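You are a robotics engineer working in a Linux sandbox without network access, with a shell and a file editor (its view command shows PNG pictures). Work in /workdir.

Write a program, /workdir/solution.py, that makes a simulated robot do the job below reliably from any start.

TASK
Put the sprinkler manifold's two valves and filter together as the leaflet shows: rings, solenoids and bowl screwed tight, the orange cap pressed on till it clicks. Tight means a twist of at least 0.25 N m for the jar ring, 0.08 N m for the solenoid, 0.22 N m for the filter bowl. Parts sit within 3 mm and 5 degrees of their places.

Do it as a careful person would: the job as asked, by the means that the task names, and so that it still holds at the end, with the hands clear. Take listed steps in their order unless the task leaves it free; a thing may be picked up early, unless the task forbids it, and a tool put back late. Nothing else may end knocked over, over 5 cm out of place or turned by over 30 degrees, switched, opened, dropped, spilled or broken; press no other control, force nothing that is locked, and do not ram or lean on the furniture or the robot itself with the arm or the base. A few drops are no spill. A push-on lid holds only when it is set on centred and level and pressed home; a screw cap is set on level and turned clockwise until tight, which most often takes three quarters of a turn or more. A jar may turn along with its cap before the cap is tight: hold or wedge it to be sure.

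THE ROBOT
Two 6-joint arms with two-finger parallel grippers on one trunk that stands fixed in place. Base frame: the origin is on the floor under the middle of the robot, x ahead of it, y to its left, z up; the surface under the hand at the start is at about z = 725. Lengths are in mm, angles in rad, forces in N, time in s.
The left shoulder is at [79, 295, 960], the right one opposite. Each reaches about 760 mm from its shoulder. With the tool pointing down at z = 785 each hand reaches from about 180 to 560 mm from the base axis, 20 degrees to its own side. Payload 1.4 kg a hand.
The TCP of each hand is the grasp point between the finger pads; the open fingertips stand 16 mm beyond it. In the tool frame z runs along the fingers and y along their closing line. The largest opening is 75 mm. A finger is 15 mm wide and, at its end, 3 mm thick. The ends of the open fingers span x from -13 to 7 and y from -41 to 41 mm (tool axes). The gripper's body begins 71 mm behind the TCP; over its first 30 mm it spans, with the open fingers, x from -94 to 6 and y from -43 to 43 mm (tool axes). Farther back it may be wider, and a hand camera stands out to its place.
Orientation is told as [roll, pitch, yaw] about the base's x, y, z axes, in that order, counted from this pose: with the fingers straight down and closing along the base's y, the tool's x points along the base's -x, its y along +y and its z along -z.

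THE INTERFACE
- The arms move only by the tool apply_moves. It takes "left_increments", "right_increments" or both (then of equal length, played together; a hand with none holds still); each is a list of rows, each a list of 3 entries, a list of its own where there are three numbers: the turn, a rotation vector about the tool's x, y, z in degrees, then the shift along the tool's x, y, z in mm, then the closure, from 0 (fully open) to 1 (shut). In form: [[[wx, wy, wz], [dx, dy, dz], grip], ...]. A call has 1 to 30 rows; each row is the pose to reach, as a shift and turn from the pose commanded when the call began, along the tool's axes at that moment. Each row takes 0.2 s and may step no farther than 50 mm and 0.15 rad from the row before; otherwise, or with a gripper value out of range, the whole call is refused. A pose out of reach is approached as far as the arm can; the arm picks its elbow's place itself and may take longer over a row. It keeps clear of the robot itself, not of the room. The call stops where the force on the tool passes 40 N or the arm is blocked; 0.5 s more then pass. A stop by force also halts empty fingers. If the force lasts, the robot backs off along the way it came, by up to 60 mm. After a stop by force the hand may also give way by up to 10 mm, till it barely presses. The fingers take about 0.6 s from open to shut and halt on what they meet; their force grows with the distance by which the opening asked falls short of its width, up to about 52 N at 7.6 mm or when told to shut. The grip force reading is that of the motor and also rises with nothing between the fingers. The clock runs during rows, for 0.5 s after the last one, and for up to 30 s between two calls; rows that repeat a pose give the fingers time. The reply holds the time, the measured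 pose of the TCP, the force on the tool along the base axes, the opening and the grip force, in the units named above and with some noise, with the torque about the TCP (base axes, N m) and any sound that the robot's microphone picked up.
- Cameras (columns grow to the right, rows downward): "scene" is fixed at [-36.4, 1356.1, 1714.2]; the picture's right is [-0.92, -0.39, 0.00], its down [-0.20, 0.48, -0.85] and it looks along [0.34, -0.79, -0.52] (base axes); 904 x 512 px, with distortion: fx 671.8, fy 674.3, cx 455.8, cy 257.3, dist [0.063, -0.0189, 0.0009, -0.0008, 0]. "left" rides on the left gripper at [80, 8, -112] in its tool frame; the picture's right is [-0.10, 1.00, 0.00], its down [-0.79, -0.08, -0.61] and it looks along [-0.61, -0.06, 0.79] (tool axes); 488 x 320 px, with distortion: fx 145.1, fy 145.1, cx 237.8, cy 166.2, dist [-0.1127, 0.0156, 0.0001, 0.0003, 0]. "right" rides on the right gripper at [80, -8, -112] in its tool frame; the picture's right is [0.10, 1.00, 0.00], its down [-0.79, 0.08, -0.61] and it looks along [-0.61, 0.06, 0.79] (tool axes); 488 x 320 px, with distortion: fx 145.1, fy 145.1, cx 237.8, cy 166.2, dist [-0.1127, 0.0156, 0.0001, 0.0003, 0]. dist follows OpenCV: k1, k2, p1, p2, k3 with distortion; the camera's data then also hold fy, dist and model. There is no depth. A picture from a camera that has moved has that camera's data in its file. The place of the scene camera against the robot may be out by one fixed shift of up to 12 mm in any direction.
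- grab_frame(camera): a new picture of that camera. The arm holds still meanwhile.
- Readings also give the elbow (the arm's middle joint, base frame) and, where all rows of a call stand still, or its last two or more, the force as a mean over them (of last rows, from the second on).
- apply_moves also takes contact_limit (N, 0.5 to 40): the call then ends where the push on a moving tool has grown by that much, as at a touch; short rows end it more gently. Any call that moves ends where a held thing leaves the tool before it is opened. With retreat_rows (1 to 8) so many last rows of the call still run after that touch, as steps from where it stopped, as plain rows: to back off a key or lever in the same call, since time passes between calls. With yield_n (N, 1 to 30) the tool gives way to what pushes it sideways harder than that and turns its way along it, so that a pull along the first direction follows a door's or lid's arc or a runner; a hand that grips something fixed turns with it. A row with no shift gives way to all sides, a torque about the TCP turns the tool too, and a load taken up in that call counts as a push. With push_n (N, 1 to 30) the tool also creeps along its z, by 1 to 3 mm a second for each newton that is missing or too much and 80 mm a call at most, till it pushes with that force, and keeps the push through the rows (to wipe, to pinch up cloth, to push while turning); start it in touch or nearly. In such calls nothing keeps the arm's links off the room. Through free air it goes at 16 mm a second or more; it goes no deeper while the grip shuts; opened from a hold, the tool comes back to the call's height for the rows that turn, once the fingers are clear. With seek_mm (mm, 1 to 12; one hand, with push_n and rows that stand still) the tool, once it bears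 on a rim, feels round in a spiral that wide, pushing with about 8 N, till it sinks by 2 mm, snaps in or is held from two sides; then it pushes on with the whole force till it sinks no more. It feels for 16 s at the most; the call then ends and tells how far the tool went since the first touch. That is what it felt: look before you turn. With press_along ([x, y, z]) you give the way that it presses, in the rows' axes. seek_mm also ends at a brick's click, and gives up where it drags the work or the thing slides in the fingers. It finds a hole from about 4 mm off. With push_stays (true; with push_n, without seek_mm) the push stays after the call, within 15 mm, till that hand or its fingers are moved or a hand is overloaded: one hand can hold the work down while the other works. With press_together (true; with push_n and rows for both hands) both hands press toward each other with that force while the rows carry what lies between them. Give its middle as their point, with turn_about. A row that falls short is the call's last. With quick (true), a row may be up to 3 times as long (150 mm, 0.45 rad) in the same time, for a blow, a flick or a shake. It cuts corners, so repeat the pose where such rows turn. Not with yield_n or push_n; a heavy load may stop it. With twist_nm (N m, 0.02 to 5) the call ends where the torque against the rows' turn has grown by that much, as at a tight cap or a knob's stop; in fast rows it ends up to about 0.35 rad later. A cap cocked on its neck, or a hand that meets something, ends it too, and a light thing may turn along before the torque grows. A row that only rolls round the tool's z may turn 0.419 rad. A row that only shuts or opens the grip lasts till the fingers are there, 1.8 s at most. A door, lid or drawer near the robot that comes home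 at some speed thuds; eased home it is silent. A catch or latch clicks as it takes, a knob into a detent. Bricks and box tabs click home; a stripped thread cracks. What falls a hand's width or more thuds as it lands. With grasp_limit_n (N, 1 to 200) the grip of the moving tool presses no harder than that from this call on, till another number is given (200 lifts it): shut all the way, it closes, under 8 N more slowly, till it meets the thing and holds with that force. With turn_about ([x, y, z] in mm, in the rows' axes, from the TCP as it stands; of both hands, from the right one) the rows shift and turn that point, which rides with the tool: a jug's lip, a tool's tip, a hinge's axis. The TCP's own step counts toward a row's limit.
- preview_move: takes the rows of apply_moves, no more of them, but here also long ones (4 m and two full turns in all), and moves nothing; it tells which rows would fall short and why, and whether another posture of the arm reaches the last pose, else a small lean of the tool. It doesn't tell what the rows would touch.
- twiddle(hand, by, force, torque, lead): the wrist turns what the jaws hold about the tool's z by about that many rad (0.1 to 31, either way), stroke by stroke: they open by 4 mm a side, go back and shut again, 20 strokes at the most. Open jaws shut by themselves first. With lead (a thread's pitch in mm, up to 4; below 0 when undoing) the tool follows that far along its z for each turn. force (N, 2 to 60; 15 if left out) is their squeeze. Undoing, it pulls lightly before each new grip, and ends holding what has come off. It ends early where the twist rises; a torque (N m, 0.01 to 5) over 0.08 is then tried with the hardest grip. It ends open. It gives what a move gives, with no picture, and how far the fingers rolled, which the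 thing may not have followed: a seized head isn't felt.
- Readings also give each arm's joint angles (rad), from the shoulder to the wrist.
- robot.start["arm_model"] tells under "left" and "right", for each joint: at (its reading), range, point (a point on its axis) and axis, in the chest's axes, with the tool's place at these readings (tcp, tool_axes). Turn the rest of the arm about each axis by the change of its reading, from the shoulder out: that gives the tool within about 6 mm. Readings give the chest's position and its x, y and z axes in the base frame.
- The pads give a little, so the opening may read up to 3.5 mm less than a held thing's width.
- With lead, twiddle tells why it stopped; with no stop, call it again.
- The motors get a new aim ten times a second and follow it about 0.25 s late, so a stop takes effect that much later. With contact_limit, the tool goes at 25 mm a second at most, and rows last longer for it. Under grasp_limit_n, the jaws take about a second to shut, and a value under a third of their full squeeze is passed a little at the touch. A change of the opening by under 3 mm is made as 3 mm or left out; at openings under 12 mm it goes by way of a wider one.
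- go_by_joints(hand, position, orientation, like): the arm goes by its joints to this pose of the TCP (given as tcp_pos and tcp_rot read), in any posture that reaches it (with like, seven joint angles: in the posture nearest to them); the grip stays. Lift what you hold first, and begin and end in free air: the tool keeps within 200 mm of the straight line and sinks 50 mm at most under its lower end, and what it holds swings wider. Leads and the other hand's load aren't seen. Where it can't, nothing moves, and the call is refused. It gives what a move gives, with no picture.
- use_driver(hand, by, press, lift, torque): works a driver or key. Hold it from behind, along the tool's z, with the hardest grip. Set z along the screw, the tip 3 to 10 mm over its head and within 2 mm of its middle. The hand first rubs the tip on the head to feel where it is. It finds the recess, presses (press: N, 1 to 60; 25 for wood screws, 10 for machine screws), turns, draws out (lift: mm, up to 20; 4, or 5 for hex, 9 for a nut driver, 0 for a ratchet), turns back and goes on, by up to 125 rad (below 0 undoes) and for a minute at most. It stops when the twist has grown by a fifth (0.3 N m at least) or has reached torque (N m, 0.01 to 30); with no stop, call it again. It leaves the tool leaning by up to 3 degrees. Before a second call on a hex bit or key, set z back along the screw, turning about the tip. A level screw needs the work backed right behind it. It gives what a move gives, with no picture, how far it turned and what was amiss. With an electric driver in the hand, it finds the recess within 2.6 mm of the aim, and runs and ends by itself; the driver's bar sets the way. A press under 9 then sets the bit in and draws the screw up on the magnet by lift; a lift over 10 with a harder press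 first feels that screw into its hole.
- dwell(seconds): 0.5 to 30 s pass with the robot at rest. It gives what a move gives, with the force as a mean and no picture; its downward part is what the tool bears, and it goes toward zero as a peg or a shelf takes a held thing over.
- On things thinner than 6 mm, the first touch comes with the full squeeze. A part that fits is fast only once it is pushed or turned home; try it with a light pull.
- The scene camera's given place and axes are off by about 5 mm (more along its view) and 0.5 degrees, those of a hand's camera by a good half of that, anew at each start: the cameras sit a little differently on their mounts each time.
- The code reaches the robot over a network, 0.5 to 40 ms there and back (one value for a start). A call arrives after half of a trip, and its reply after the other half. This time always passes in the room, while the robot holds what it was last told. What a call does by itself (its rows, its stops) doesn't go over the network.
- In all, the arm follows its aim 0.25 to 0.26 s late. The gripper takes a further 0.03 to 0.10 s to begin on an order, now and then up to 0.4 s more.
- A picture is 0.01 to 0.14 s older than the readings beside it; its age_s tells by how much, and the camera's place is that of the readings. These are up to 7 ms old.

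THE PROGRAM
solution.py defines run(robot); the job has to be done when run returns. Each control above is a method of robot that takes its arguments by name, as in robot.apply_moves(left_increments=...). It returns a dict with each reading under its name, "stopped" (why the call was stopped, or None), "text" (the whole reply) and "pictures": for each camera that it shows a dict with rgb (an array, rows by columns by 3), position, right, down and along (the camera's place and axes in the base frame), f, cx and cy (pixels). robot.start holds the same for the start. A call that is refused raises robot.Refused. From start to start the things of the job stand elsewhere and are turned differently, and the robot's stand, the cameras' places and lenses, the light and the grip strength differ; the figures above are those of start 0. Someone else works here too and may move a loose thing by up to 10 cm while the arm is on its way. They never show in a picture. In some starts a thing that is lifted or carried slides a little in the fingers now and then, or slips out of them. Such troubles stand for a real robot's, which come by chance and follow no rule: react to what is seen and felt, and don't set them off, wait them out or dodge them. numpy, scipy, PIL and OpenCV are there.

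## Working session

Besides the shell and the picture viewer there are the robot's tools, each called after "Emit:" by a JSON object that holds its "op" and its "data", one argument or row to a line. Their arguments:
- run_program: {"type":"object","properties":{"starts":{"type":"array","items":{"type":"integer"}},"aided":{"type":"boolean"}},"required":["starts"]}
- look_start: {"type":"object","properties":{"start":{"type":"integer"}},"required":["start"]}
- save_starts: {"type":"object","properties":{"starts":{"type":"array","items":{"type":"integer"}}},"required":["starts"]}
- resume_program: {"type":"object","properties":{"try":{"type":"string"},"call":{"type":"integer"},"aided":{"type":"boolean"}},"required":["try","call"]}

Start 0 reads:
time_s: 0.0
left_tcp_pos: [330.4, 217.8, 991.6]
left_tcp_rot: [0.005, -0.002, -0.003]
left_wrist_force: [0.6, 0.4, -0.7]
left_moment: [-0.01, 0.0, -0.06]
left_opening: 74.9
left_gripper_force: 0.0
left_joint angles: [0.258, 0.202, 0.0, 1.557, 1.382, 1.576, 0.255]
left_elbow: [131.0, 281.2, 1218.9]
right_tcp_pos: [281.0, -437.0, 966.0]
right_tcp_rot: [-0.009, 0.002, -0.005]
right_wrist_force: [1.1, 0.8, -0.2]
right_moment: [-0.03, -0.02, -0.01]
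right_opening: 74.9
right_gripper_force: 0.0
right_joint angles: [-0.473, 0.099, 0.0, 1.777, 1.264, 1.58, -0.468]
right_elbow: [101.0, -321.0, 1222.9]
chest position: [0.2, 0.1, 960.0]
chest axes: [[1.0, 0.0, 0.0], [0.0, 1.0, 0.0], [0.0, 0.0, 1.0]]
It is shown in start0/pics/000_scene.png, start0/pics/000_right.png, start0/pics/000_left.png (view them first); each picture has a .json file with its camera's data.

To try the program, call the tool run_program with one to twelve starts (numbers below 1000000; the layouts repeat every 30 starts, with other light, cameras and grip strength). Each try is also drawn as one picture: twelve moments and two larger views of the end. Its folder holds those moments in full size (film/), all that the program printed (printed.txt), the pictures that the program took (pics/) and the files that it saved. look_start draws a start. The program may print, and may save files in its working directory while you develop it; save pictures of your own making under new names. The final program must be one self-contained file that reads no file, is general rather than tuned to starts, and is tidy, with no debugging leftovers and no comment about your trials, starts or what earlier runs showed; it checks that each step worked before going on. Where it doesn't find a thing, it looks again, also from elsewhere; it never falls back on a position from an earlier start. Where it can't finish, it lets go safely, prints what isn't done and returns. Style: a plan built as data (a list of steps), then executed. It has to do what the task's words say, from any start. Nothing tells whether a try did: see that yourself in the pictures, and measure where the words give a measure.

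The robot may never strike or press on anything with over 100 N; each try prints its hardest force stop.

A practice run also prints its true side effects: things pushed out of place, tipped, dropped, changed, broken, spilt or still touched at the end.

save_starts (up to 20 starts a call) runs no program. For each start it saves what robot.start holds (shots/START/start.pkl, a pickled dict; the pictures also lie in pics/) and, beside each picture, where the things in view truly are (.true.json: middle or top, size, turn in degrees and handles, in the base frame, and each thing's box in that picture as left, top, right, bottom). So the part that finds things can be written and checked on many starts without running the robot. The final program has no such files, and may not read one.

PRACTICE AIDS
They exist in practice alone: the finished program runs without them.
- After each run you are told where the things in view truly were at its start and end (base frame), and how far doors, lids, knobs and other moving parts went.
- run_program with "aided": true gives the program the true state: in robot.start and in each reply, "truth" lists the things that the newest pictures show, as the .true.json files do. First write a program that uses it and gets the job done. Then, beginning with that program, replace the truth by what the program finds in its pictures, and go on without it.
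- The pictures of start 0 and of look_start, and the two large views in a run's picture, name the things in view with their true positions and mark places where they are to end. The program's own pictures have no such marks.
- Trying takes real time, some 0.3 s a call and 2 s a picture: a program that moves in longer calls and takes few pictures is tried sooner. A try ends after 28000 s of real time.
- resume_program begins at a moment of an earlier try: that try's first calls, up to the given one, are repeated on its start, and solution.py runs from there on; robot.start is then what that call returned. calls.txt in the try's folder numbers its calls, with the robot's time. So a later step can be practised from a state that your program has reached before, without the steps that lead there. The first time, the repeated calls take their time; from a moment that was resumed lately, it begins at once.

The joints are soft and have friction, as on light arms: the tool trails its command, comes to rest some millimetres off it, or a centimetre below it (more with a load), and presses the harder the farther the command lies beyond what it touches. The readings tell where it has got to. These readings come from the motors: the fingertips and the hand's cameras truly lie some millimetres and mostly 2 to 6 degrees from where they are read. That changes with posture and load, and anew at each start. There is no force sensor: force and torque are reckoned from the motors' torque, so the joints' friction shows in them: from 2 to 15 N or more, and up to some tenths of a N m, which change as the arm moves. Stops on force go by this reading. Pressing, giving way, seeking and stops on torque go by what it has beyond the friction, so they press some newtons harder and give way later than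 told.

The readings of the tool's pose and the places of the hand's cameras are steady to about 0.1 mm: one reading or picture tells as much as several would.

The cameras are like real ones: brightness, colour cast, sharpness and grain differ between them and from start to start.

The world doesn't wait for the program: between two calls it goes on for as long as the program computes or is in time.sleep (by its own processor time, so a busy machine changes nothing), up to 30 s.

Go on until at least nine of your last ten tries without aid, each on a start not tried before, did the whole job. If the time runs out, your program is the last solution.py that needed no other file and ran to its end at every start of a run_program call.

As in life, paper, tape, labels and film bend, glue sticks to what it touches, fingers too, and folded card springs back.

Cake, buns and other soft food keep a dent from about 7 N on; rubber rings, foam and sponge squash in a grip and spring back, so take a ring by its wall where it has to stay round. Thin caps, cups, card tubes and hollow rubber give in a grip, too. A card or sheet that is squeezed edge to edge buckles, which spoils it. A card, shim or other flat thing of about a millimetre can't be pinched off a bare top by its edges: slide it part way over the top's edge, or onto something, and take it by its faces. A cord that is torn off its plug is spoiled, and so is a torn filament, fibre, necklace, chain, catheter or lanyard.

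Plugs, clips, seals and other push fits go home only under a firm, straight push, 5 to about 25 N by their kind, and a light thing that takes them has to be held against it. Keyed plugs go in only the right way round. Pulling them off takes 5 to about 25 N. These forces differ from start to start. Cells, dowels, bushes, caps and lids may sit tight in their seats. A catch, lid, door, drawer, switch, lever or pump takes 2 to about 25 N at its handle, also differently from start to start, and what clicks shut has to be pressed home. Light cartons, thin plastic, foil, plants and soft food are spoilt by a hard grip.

```bash
cd /workdir; ls -laR . | head -50; cat start0/pics/*.json; nproc; free -g; python3 -c "import cv2, scipy, numpy; print(cv2.__version__, scipy.__version__, numpy.__version__)"; pip list 2>/dev/null
```

```text
.:
total 16
drwxr-xr-x  4 agent agent 4096 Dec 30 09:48 .
drwxr-xr-x 22 root  root  4096 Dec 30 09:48 ..
drwxr-xr-x  2 agent agent 4096 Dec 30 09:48 pics
drwxr-xr-x  3 agent agent 4096 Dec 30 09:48 start0

./pics:
total 8
drwxr-xr-x 2 agent agent 4096 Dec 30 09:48 .
drwxr-xr-x 4 agent agent 4096 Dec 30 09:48 ..

./start0:
total 12
drwxr-xr-x 3 agent agent 4096 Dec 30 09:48 .
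drwxr-xr-x 4 agent agent 4096 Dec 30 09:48 ..
drwxr-xr-x 2 agent agent 4096 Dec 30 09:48 pics

./start0/pics:
total 1168
drwxr-xr-x 2 agent agent   4096 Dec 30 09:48 .
drwxr-xr-x 3 agent agent   4096 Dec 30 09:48 ..
-rw-r--r-- 1 agent agent    274 Jan  1  1970 000_left.json
-rw-r--r-- 1 agent agent 218008 Jan  1  1970 000_left.png
-rw-r--r-- 1 agent agent    274 Jan  1  1970 000_right.json
-rw-r--r-- 1 agent agent 235868 Jan  1  1970 000_right.png
-rw-r--r-- 1 agent agent    276 Jan  1  1970 000_scene.json
-rw-r--r-- 1 agent agent 714981 Jan  1  1970 000_scene.png
{"position": [250.5, 225.3, 1103.3], "right": [0.1018, 0.9948, 0.0042], "down": [0.7854, -0.083, 0.6134], "along": [0.6106, -0.0592, -0.7898], "f": 145.1, "cx": 237.8, "cy": 166.2, "fy": 145.1, "dist": [-0.1127, 0.0156, 0.0001, 0.0003, 0], "model": "radial", "age_s": 0.035}{"position": [201.6, -443.2, 1077.8], "right": [-0.0916, 0.9958, -0.009], "down": [0.7883, 0.078, 0.6103], "along": [0.6084, 0.0487, -0.7921], "f": 145.1, "cx": 237.8, "cy": 166.2, "fy": 145.1, "dist": [-0.1127, 0.0156, 0.0001, 0.0003, 0], "model": "radial", "age_s": 0.055}{"position": [-36.4, 1356.1, 1714.2], "right": [-0.9193, -0.3935, 0.0], "down": [-0.2045, 0.4778, -0.8543], "along": [0.3362, -0.7854, -0.5197], "f": 671.8, "cx": 455.8, "cy": 257.3, "fy": 674.3, "dist": [0.063, -0.0189, 0.0009, -0.0008, 0], "model": "radial", "age_s": 0.041}2
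               total        used        free      shared  buff/cache   available
Mem:               3           0           3           0           0           3
Swap:              0           0           0
4.12.0 1.16.1 2.3.5
```

View /workdir/start0/pics/000_scene.png

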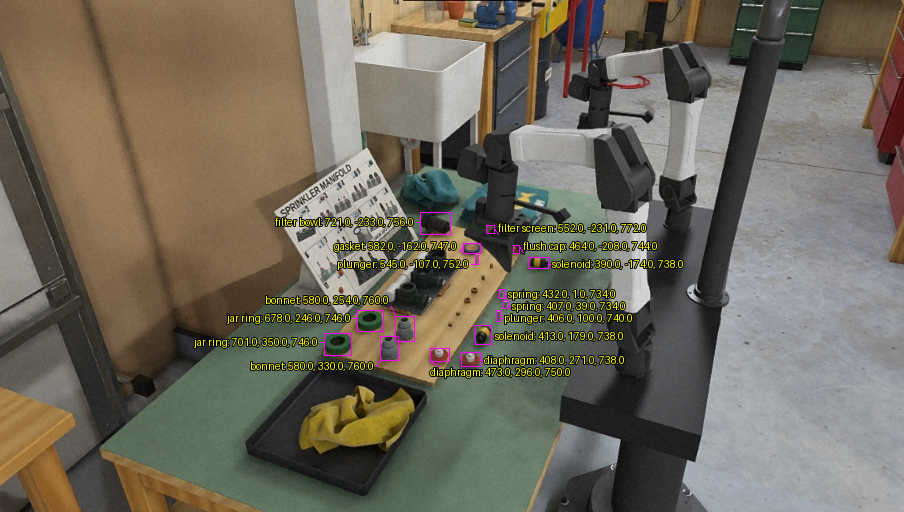

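View /workdir/start0/pics/000_right.png

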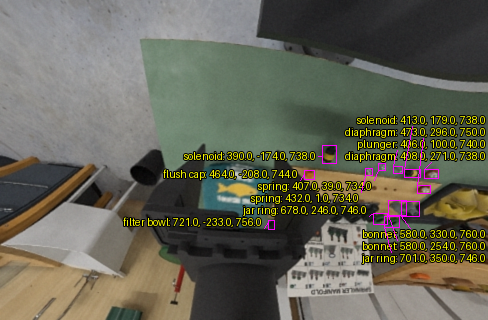

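View /workdir/start0/pics/000_left.png

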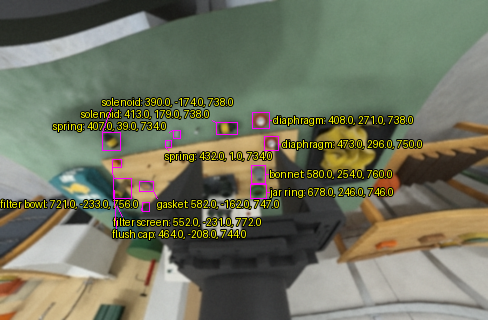

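Emit:
{"op": "save_starts", "data": {
  "starts": [0,1,2,3,4,5,6,7,8,9]
}}

```text
shots/0: start.pkl, pics/000_scene.true.json, pics/000_right.true.json, pics/000_left.true.json
shots/1: start.pkl, pics/000_scene.true.json, pics/000_right.true.json, pics/000_left.true.json
shots/2: start.pkl, pics/000_scene.true.json, pics/000_right.true.json, pics/000_left.true.json
shots/3: start.pkl, pics/000_scene.true.json, pics/000_right.true.json, pics/000_left.true.json
shots/4: start.pkl, pics/000_scene.true.json, pics/000_right.true.json, pics/000_left.true.json
shots/5: start.pkl, pics/000_scene.true.json, pics/000_right.true.json, pics/000_left.true.json
shots/6: start.pkl, pics/000_scene.true.json, pics/000_right.true.json, pics/000_left.true.json
shots/7: start.pkl, pics/000_scene.true.json, pics/000_right.true.json, pics/000_left.true.json
shots/8: start.pkl, pics/000_scene.true.json, pics/000_right.true.json, pics/000_left.true.json
shots/9: start.pkl, pics/000_scene.true.json, pics/000_right.true.json, pics/000_left.true.json
```

Emit:
{"op": "look_start", "data": {
  "start": 1
}}

```text
time_s: 0.0
left_tcp_pos: [278.8, 433.6, 965.0]
left_tcp_rot: [0.009, 0.002, 0.005]
left_wrist_force: [1.7, 0.2, -0.4]
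left_moment: [0.01, 0.03, 0.04]
left_opening: 74.9
left_gripper_force: 0.1
left_joint angles: [-0.466, 0.086, 0.0, 1.796, 1.257, 1.58, -0.461]
left_elbow: [98.0, 319.1, 1222.9]
right_tcp_pos: [324.1, -224.2, 997.4]
right_tcp_rot: [0.007, 0.0, 0.005]
right_wrist_force: [-1.0, -0.9, 0.0]
right_moment: [0.02, 0.03, -0.01]
right_opening: 74.9
right_gripper_force: 0.0
right_joint angles: [0.237, 0.173, 0.0, 1.569, 1.398, 1.564, 0.234]
right_elbow: [123.0, -284.9, 1219.8]
chest position: [0.1, -0.0, 959.9]
chest axes: [[1.0, 0.0, 0.0], [0.0, 1.0, 0.0], [0.0, 0.0, 1.0]]
pictures: runs/002_start1/pics/000_scene.png, runs/002_start1/pics/000_right.png, runs/002_start1/pics/000_left.png
```

```bash
cd /workdir; ls -R shots/0 runs; cat shots/0/pics/000_scene.true.json; echo; python3 -c "
import pickle
d=pickle.load(open('shots/0/start.pkl','rb'))
for k,v in d.items():
    if k=='pictures':
        for c,p in v.items(): print(c,{a:(b if a!='rgb' else b.shape) for a,b in p.items()})
    else: print(k, v)
"
```

```text
runs:
002_start1

runs/002_start1:
pics

runs/002_start1/pics:
000_left.json
000_left.png
000_right.json
000_right.png
000_scene.json
000_scene.png

shots/0:
pics
start.pkl

shots/0/pics:
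000_left.json
000_left.png
000_left.true.json
000_right.json
000_right.png
000_right.true.json
000_scene.json
000_scene.png
000_scene.true.json
{"time_s": 0.0, "things": [{"name": "diaphragm", "centre": [408.0, 271.0, 738.0], "size": [42.0, 42.0, 26.0], "yaw": -171.0, "tilt": 0, "foot_top_z": [725.0, 751.0], "box": [461, 352, 480, 366]}, {"name": "spring", "centre": [407.0, 39.0, 734.0], "size": [14.0, 13.0, 18.0], "yaw": 52.0, "tilt": 0, "foot_top_z": [725.0, 743.0], "box": [503, 300, 508, 308]}, {"name": "bonnet", "centre": [580.0, 330.0, 760.0], "size": [42.0, 42.0, 46.0], "yaw": -90.0, "tilt": 0, "foot_top_z": [737.0, 783.0], "box": [380, 336, 398, 360]}, {"name": "plunger", "centre": [406.0, 100.0, 740.0], "size": [8.0, 8.0, 30.0], "yaw": -96.0, "tilt": 0, "foot_top_z": [725.0, 755.0], "box": [496, 310, 500, 321]}, {"name": "diaphragm", "centre": [473.0, 296.0, 750.0], "size": [42.0, 42.0, 26.0], "yaw": -147.0, "tilt": 0, "foot_top_z": [737.0, 763.0], "box": [430, 348, 449, 361]}, {"name": "spring", "centre": [432.0, 1.0, 734.0], "size": [14.0, 13.0, 18.0], "yaw": 141.0, "tilt": 0, "foot_top_z": [725.0, 743.0], "box": [499, 289, 504, 298]}, {"name": "bonnet", "centre": [580.0, 254.0, 760.0], "size": [42.0, 42.0, 46.0], "yaw": -90.0, "tilt": 0, "foot_top_z": [737.0, 783.0], "box": [395, 316, 414, 341]}, {"name": "plunger", "centre": [545.0, -107.0, 752.0], "size": [8.0, 8.0, 30.0], "yaw": -152.0, "tilt": 0, "foot_top_z": [737.0, 767.0], "box": [475, 253, 478, 264]}, {"name": "gasket", "centre": [582.0, -162.0, 747.0], "size": [50.0, 50.0, 4.0], "yaw": -90.0, "tilt": 0, "foot_top_z": [745.0, 749.0], "box": [463, 243, 480, 253]}, {"name": "filter screen", "centre": [552.0, -231.0, 772.0], "size": [26.0, 26.0, 70.0], "yaw": 149.0, "tilt": 0, "foot_top_z": [737.0, 807.0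], "box": [486, 225, 494, 233]}, {"name": "jar ring", "centre": [701.0, 350.0, 746.0], "size": [59.0, 59.0, 18.0], "yaw": 174.0, "tilt": 0, "foot_top_z": [737.0, 755.0], "box": [324, 333, 351, 355]}, {"name": "solenoid", "centre": [413.0, 179.0, 738.0], "size": [26.0, 26.0, 54.0], "yaw": -179.0, "tilt": 90, "foot_top_z": [722.0, 753.0], "box": [475, 325, 491, 344]}, {"name": "jar ring", "centre": [678.0, 246.0, 746.0], "size": [59.0, 59.0, 18.0], "yaw": -90.0, "tilt": 0, "foot_top_z": [737.0, 755.0], "box": [357, 310, 383, 331]}, {"name": "solenoid", "centre": [390.0, -174.0, 738.0], "size": [26.0, 26.0, 54.0], "yaw": -83.0, "tilt": 90, "foot_top_z": [722.0, 753.0], "box": [528, 257, 548, 268]}, {"name": "filter bowl", "centre": [721.0, -233.0, 756.0], "size": [49.0, 49.0, 91.0], "yaw": -18.0, "tilt": 90, "foot_top_z": [732.0, 781.0], "box": [420, 212, 450, 234]}, {"name": "flush cap", "centre": [464.0, -208.0, 744.0], "size": [24.0, 24.0, 15.0], "yaw": 41.0, "tilt": 0, "foot_top_z": [737.0, 752.0], "box": [513, 245, 519, 253]}]}
stopped None
text time_s: 0.0
left_tcp_pos: [330.4, 217.8, 991.6]
left_tcp_rot: [0.005, -0.002, -0.003]
left_wrist_force: [0.6, 0.4, -0.7]
left_moment: [-0.01, 0.0, -0.06]
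left_opening: 74.9
left_gripper_force: 0.0
left_joint angles: [0.258, 0.202, 0.0, 1.557, 1.382, 1.576, 0.255]
left_elbow: [131.0, 281.2, 1218.9]
right_tcp_pos: [281.0, -437.0, 966.0]
right_tcp_rot: [-0.009, 0.002, -0.005]
right_wrist_force: [1.1, 0.8, -0.2]
right_moment: [-0.03, -0.02, -0.01]
right_opening: 74.9
right_gripper_force: 0.0
right_joint angles: [-0.473, 0.099, 0.0, 1.777, 1.264, 1.58, -0.468]
right_elbow: [101.0, -321.0, 1222.9]
chest position: [0.2, 0.1, 960.0]
chest axes: [[1.0, 0.0, 0.0], [0.0, 1.0, 0.0], [0.0, 0.0, 1.0]]
time_s 0.0
left_tcp_pos [330.4, 217.8, 991.6]
left_tcp_rot [0.005, -0.002, -0.003]
left_wrist_force [0.6, 0.4, -0.7]
left_moment [-0.01, 0.0, -0.06]
left_opening 74.9
left_gripper_force 0.0
left_joint angles [0.258, 0.202, 0.0, 1.557, 1.382, 1.576, 0.255]
left_elbow [131.0, 281.2, 1218.9]
right_tcp_pos [281.0, -437.0, 966.0]
right_tcp_rot [-0.009, 0.002, -0.005]
right_wrist_force [1.1, 0.8, -0.2]
right_moment [-0.03, -0.02, -0.01]
right_opening 74.9
right_gripper_force 0.0
right_joint angles [-0.473, 0.099, 0.0, 1.777, 1.264, 1.58, -0.468]
right_elbow [101.0, -321.0, 1222.9]
chest position [0.2, 0.1, 960.0]
chest axes [[1.0, 0.0, 0.0], [0.0, 1.0, 0.0], [0.0, 0.0, 1.0]]
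scene {'position': array([ -36.4, 1356.1, 1714.2]), 'right': array([-0.9193, -0.3935,  0.    ]), 'down': array([-0.2045,  0.4778, -0.8543]), 'along': array([ 0.3362, -0.7854, -0.5197]), 'f': 671.8, 'cx': 455.8, 'cy': 257.3, 'fy': 674.3, 'dist': array([ 0.063 , -0.0189,  0.0009, -0.0008,  0.    ]), 'model': 'radial', 'age_s': 0.041, 'rgb': (512, 904, 3)}
right {'position': array([ 201.6, -443.2, 1077.8]), 'right': array([-0.0916,  0.9958, -0.009 ]), 'down': array([0.7883, 0.078 , 0.6103]), 'along': array([ 0.6084,  0.0487, -0.7921]), 'f': 145.1, 'cx': 237.8, 'cy': 166.2, 'fy': 145.1, 'dist': array([-1.127e-01,  1.560e-02,  1.000e-04,  3.000e-04,  0.000e+00]), 'model': 'radial', 'age_s': 0.055, 'rgb': (320, 488, 3)}
left {'position': array([ 250.5,  225.3, 1103.3]), 'right': array([0.1018, 0.9948, 0.0042]), 'down': array([ 0.7854, -0.083 ,  0.6134]), 'along': array([ 0.6106, -0.0592, -0.7898]), 'f': 145.1, 'cx': 237.8, 'cy': 166.2, 'fy': 145.1, 'dist': array([-1.127e-01,  1.560e-02,  1.000e-04,  3.000e-04,  0.000e+00]), 'model': 'radial', 'age_s': 0.035, 'rgb': (320, 488, 3)}
arm_model {'left': {'at': [0.25866, 0.20211, 0.0, 1.55631, 1.38282, 1.57621, 0.25534], 'range': [[-2.58309, 3.01942], [-1.53589, 2.05949], [0.0, 0.0], [0.03491, 3.05433], [-1.53589, 1.53589], [0.03491, 3.10669], [-2.05949, 2.05949]], 'point': [[60.0, 300.0, -40.9], [79.3, 294.9, 0.0], [79.3, 294.9, 0.0], [130.5, 281.3, 258.6], [374.1, 216.9, 271.9], [412.3, 206.8, 197.9], [374.1, 217.1, 162.6]], 'axis': [[0.0, 0.0, -1.0], [0.2558, 0.9667, 0.0], [0.0, 0.0, 0.0], [0.2558, 0.9667, 0.0], [0.2558, 0.9667, 0.0], [0.9667, -0.2558, 0.0003], [-0.0017, -0.0051, 1.0]], 'slides': [False, False, False, False, False, False, False], 'tcp': [330.4, 217.9, 31.5], 'tool_axes': [[-1.0, 0.0034, -0.0017], [0.0034, 1.0, 0.0051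], [0.0017, 0.0051, -1.0]]}, 'right': {'at': [-0.47316, 0.09948, 0.0, 1.77657, 1.26344, 1.57917, -0.4681], 'range': [[-2.58309, 3.01942], [-1.53589, 2.05949], [0.0, 0.0], [0.03491, 3.05433], [-1.53589, 1.53589], [0.03491, 3.10669], [-2.05949, 2.05949]], 'point': [[60.0, -300.0, -40.9], [77.8, -309.1, 0.0], [77.8, -309.1, 0.0], [101.2, -321.0, 262.7], [325.2, -435.7, 246.3], [360.5, -453.8, 172.4], [325.3, -436.1, 137.0]], 'axis': [[0.0, 0.0, 1.0], [0.4556, 0.8902, 0.0], [0.0, 0.0, 0.0], [0.4556, 0.8902, 0.0], [0.4556, 0.8902, 0.0], [-0.8902, 0.4556, -0.0021], [-0.002, -0.0084, -1.0]], 'slides': [False, False, False, False, False, False, False], 'tcp': [281.0, -437.0, 6.1], 'tool_axes': [[-1.0, 0.0049, 0.0019], [0.0049, 1.0, -0.0084], [-0.002, -0.0084, -1.0]]}}
```

View /workdir/runs/002_start1/pics/000_scene.png

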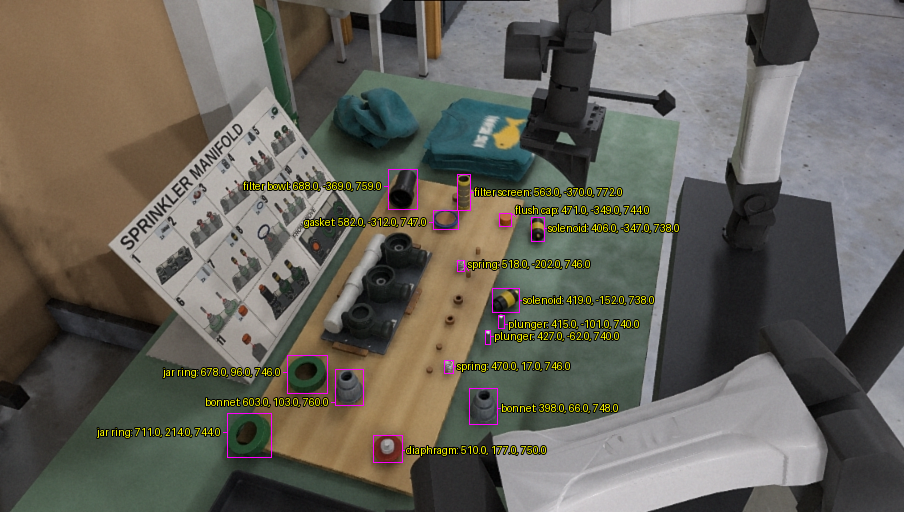

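```bash
cd /workdir; mkdir -p tmp; python3 -c "
import cv2, numpy as np
ims=[cv2.imread(f'shots/{i}/pics/000_scene.png') for i in range(10)]
print([i.shape for i in ims])
for k in range(0,10,4):
    s=[cv2.resize(i,(904,512)) for i in ims[k:k+4]]
    while len(s)<4: s.append(s[0]*0)
    cv2.imwrite(f'tmp/m{k}.png',np.vstack([np.hstack(s[:2]),np.hstack(s[2:])]))
"
python3 -c "
import json,pickle
for i in range(10):
    d=pickle.load(open(f'/workdir/shots/{i}/start.pkl','rb'))
    print(i,[k for k in d.keys() if k in('pictures','scene','left','right')], d['scene']['position'],d['scene']['f'],d['left']['f'],d['left']['rgb'].shape,d['right']['f'],d['left']['dist'])
"
```

```text
[(512, 904, 3), (512, 904, 3), (512, 904, 3), (512, 904, 3), (512, 904, 3), (512, 904, 3), (512, 904, 3), (512, 904, 3), (512, 904, 3), (512, 904, 3)]Traceback (most recent call last):
  File "<string>", line 5, in <module>
    print(i,[k for k in d.keys() if k in('pictures','scene','left','right')], d['scene']['position'],d['scene']['f'],d['left']['f'],d['left']['rgb'].shape,d['right']['f'],d['left']['dist'])
                                                                              ~^^^^^^^^^
KeyError: 'scene'
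```

View /workdir/tmp/m0.png

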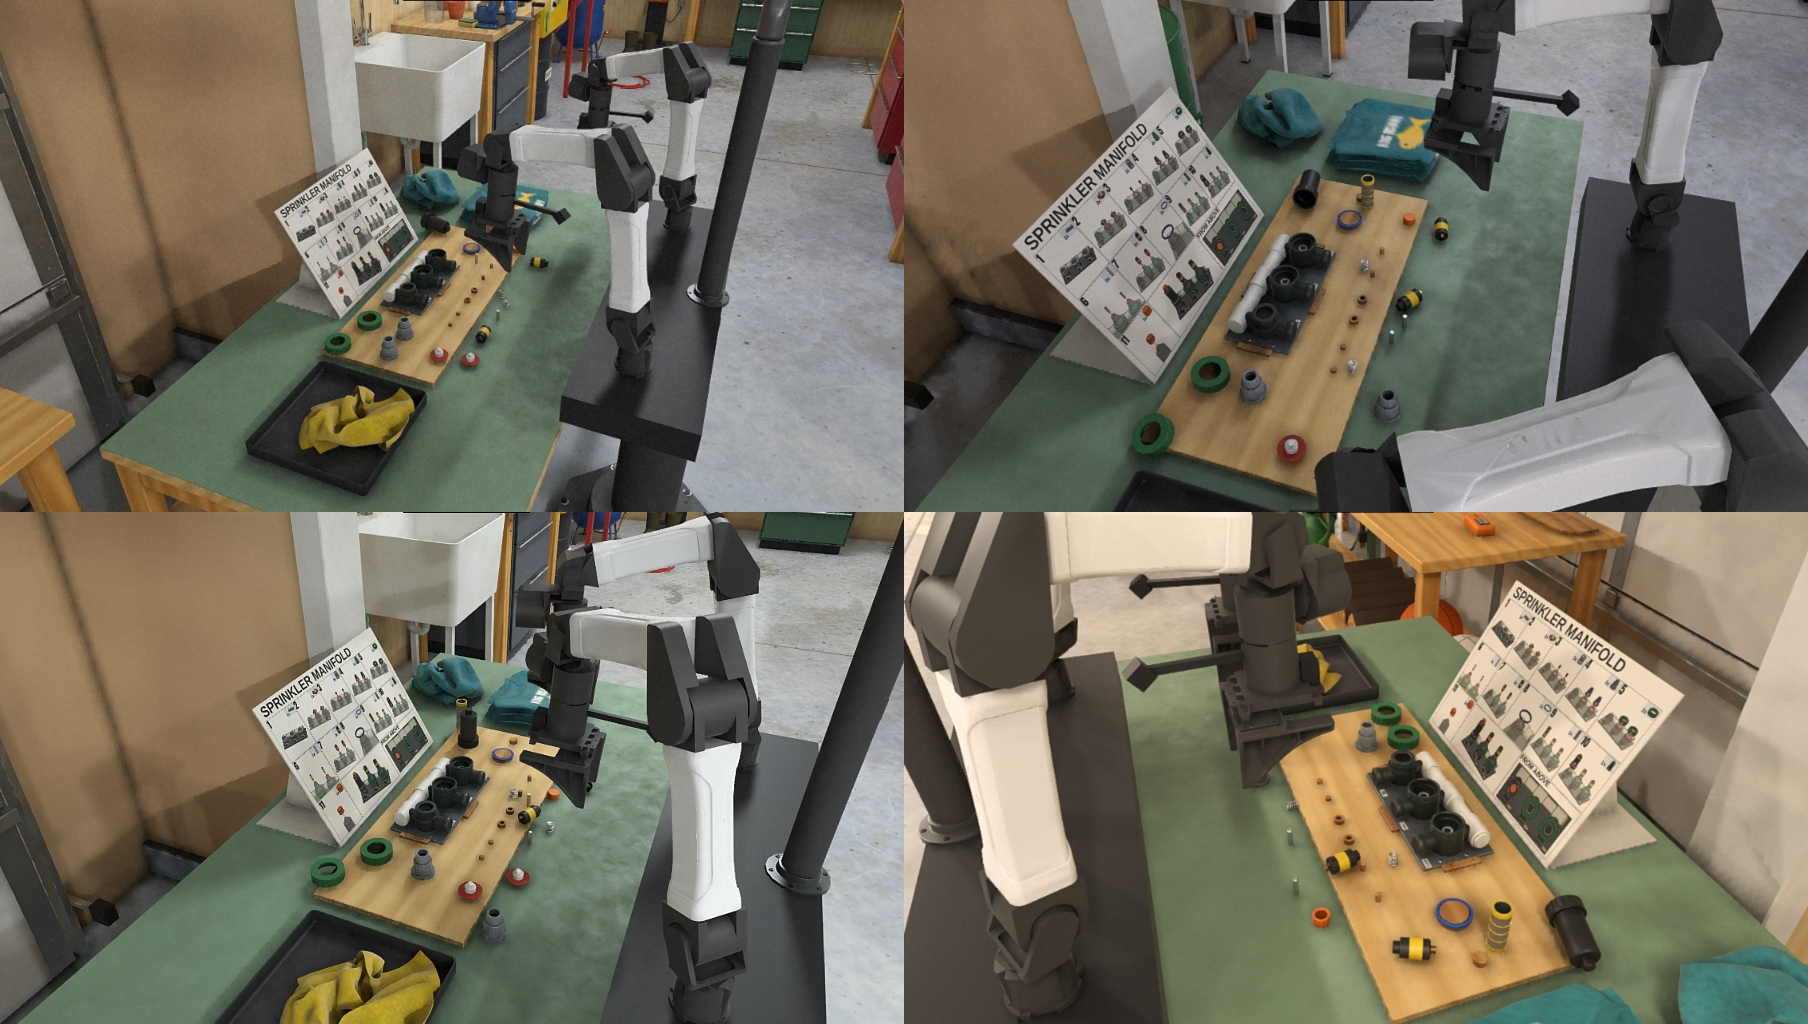

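View /workdir/tmp/m4.png

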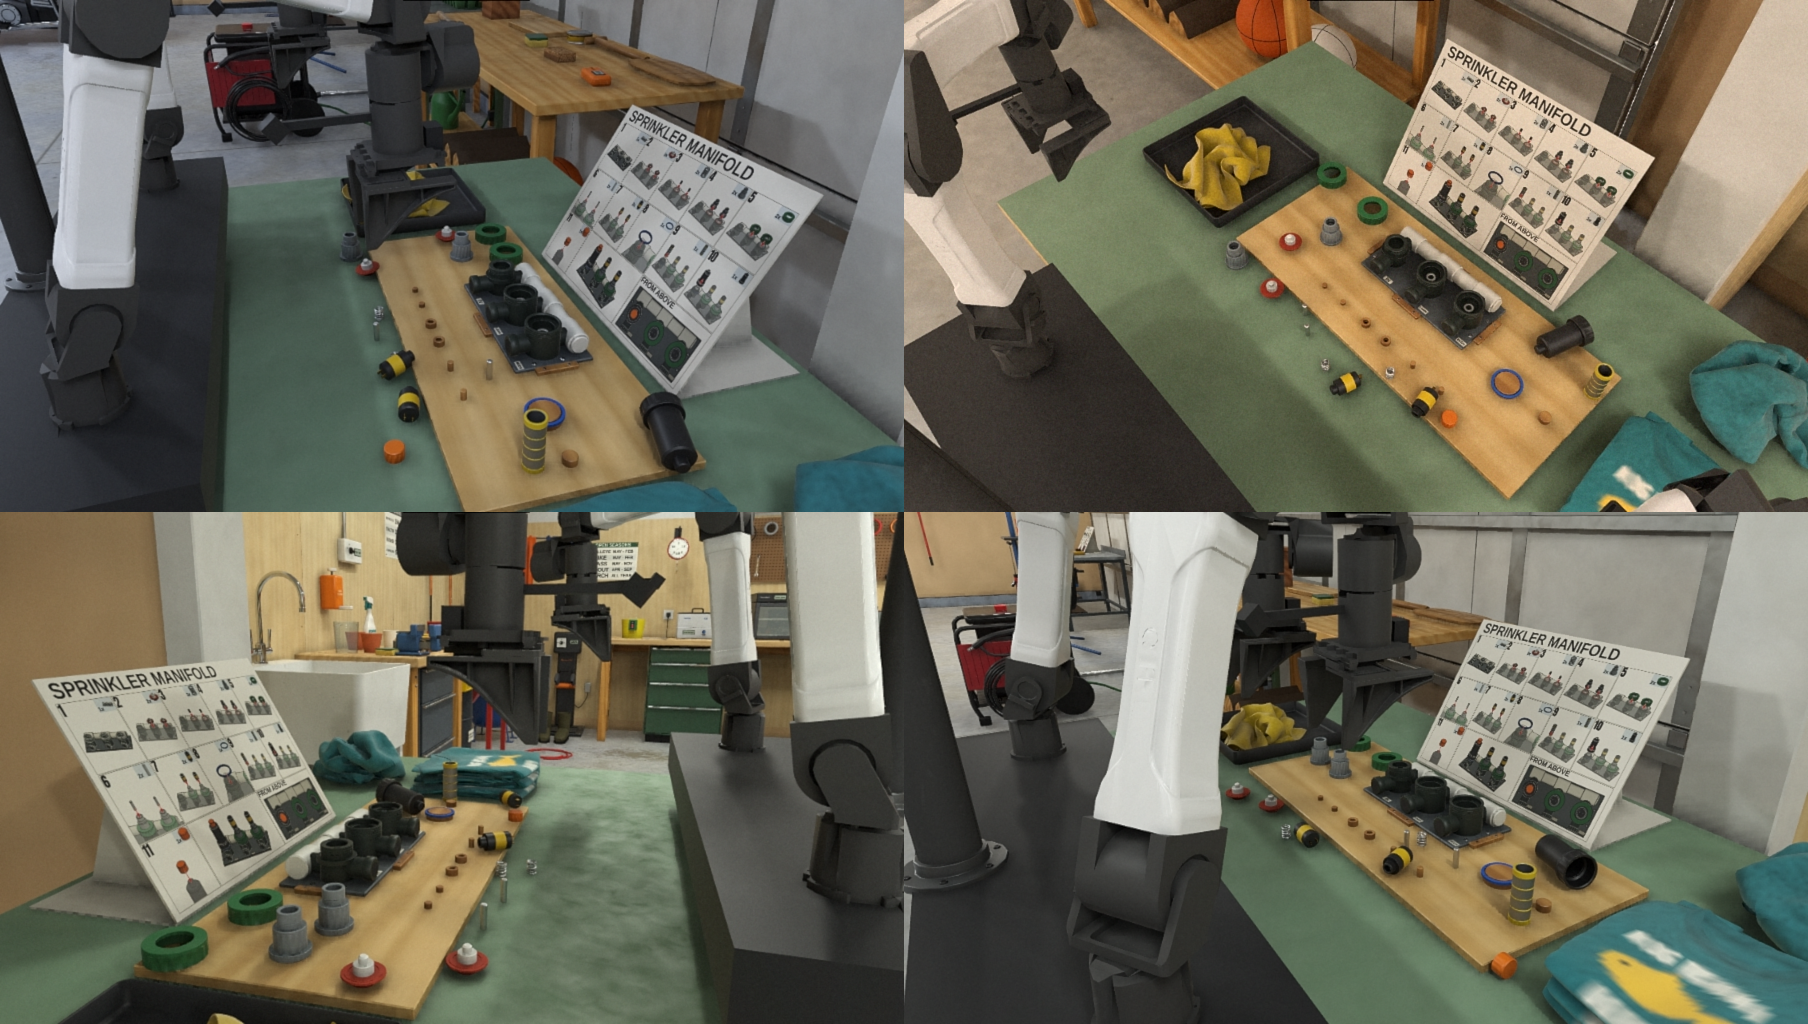

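Emit:
{"op": "save_starts", "data": {
  "starts": [10,11,12,13,14,15,16,17,18,19,20,21,22,23,24,25,26,27,28,29]
}}

```text
shots/10: start.pkl, pics/000_scene.true.json, pics/000_right.true.json, pics/000_left.true.json
shots/11: start.pkl, pics/000_scene.true.json, pics/000_right.true.json, pics/000_left.true.json
shots/12: start.pkl, pics/000_scene.true.json, pics/000_right.true.json, pics/000_left.true.json
shots/13: start.pkl, pics/000_scene.true.json, pics/000_right.true.json, pics/000_left.true.json
shots/14: start.pkl, pics/000_scene.true.json, pics/000_right.true.json, pics/000_left.true.json
shots/15: start.pkl, pics/000_scene.true.json, pics/000_right.true.json, pics/000_left.true.json
shots/16: start.pkl, pics/000_scene.true.json, pics/000_right.true.json, pics/000_left.true.json
shots/17: start.pkl, pics/000_scene.true.json, pics/000_right.true.json, pics/000_left.true.json
shots/18: start.pkl, pics/000_scene.true.json, pics/000_right.true.json, pics/000_left.true.json
shots/19: start.pkl, pics/000_scene.true.json, pics/000_right.true.json, pics/000_left.true.json
shots/20: start.pkl, pics/000_scene.true.json, pics/000_right.true.json, pics/000_left.true.json
shots/21: start.pkl, pics/000_scene.true.json, pics/000_right.true.json, pics/000_left.true.json
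shots/22: start.pkl, pics/000_scene.true.json, pics/000_right.true.json, pics/000_left.true.json
shots/23: start.pkl, pics/000_scene.true.json, pics/000_right.true.json, pics/000_left.true.json
shots/24: start.pkl, pics/000_scene.true.json, pics/000_right.true.json, pics/000_left.true.json
shots/25: start.pkl, pics/000_scene.true.json, pics/000_right.true.json, pics/000_left.true.json
shots/26: start.pkl, pics/000_scene.true.json, pics/000_right.true.json, pics/000_left.true.json
shots/27: start.pkl, pics/000_scene.true.json, pics/000_right.true.json, pics/000_left.true.json
shots/28: start.pkl, pics/000_scene.true.json, pics/000_right.true.json, pics/000_left.true.json
shots/29: start.pkl, pics/000_scene.true.json, pics/000_right.true.json, pics/000_left.true.json
```

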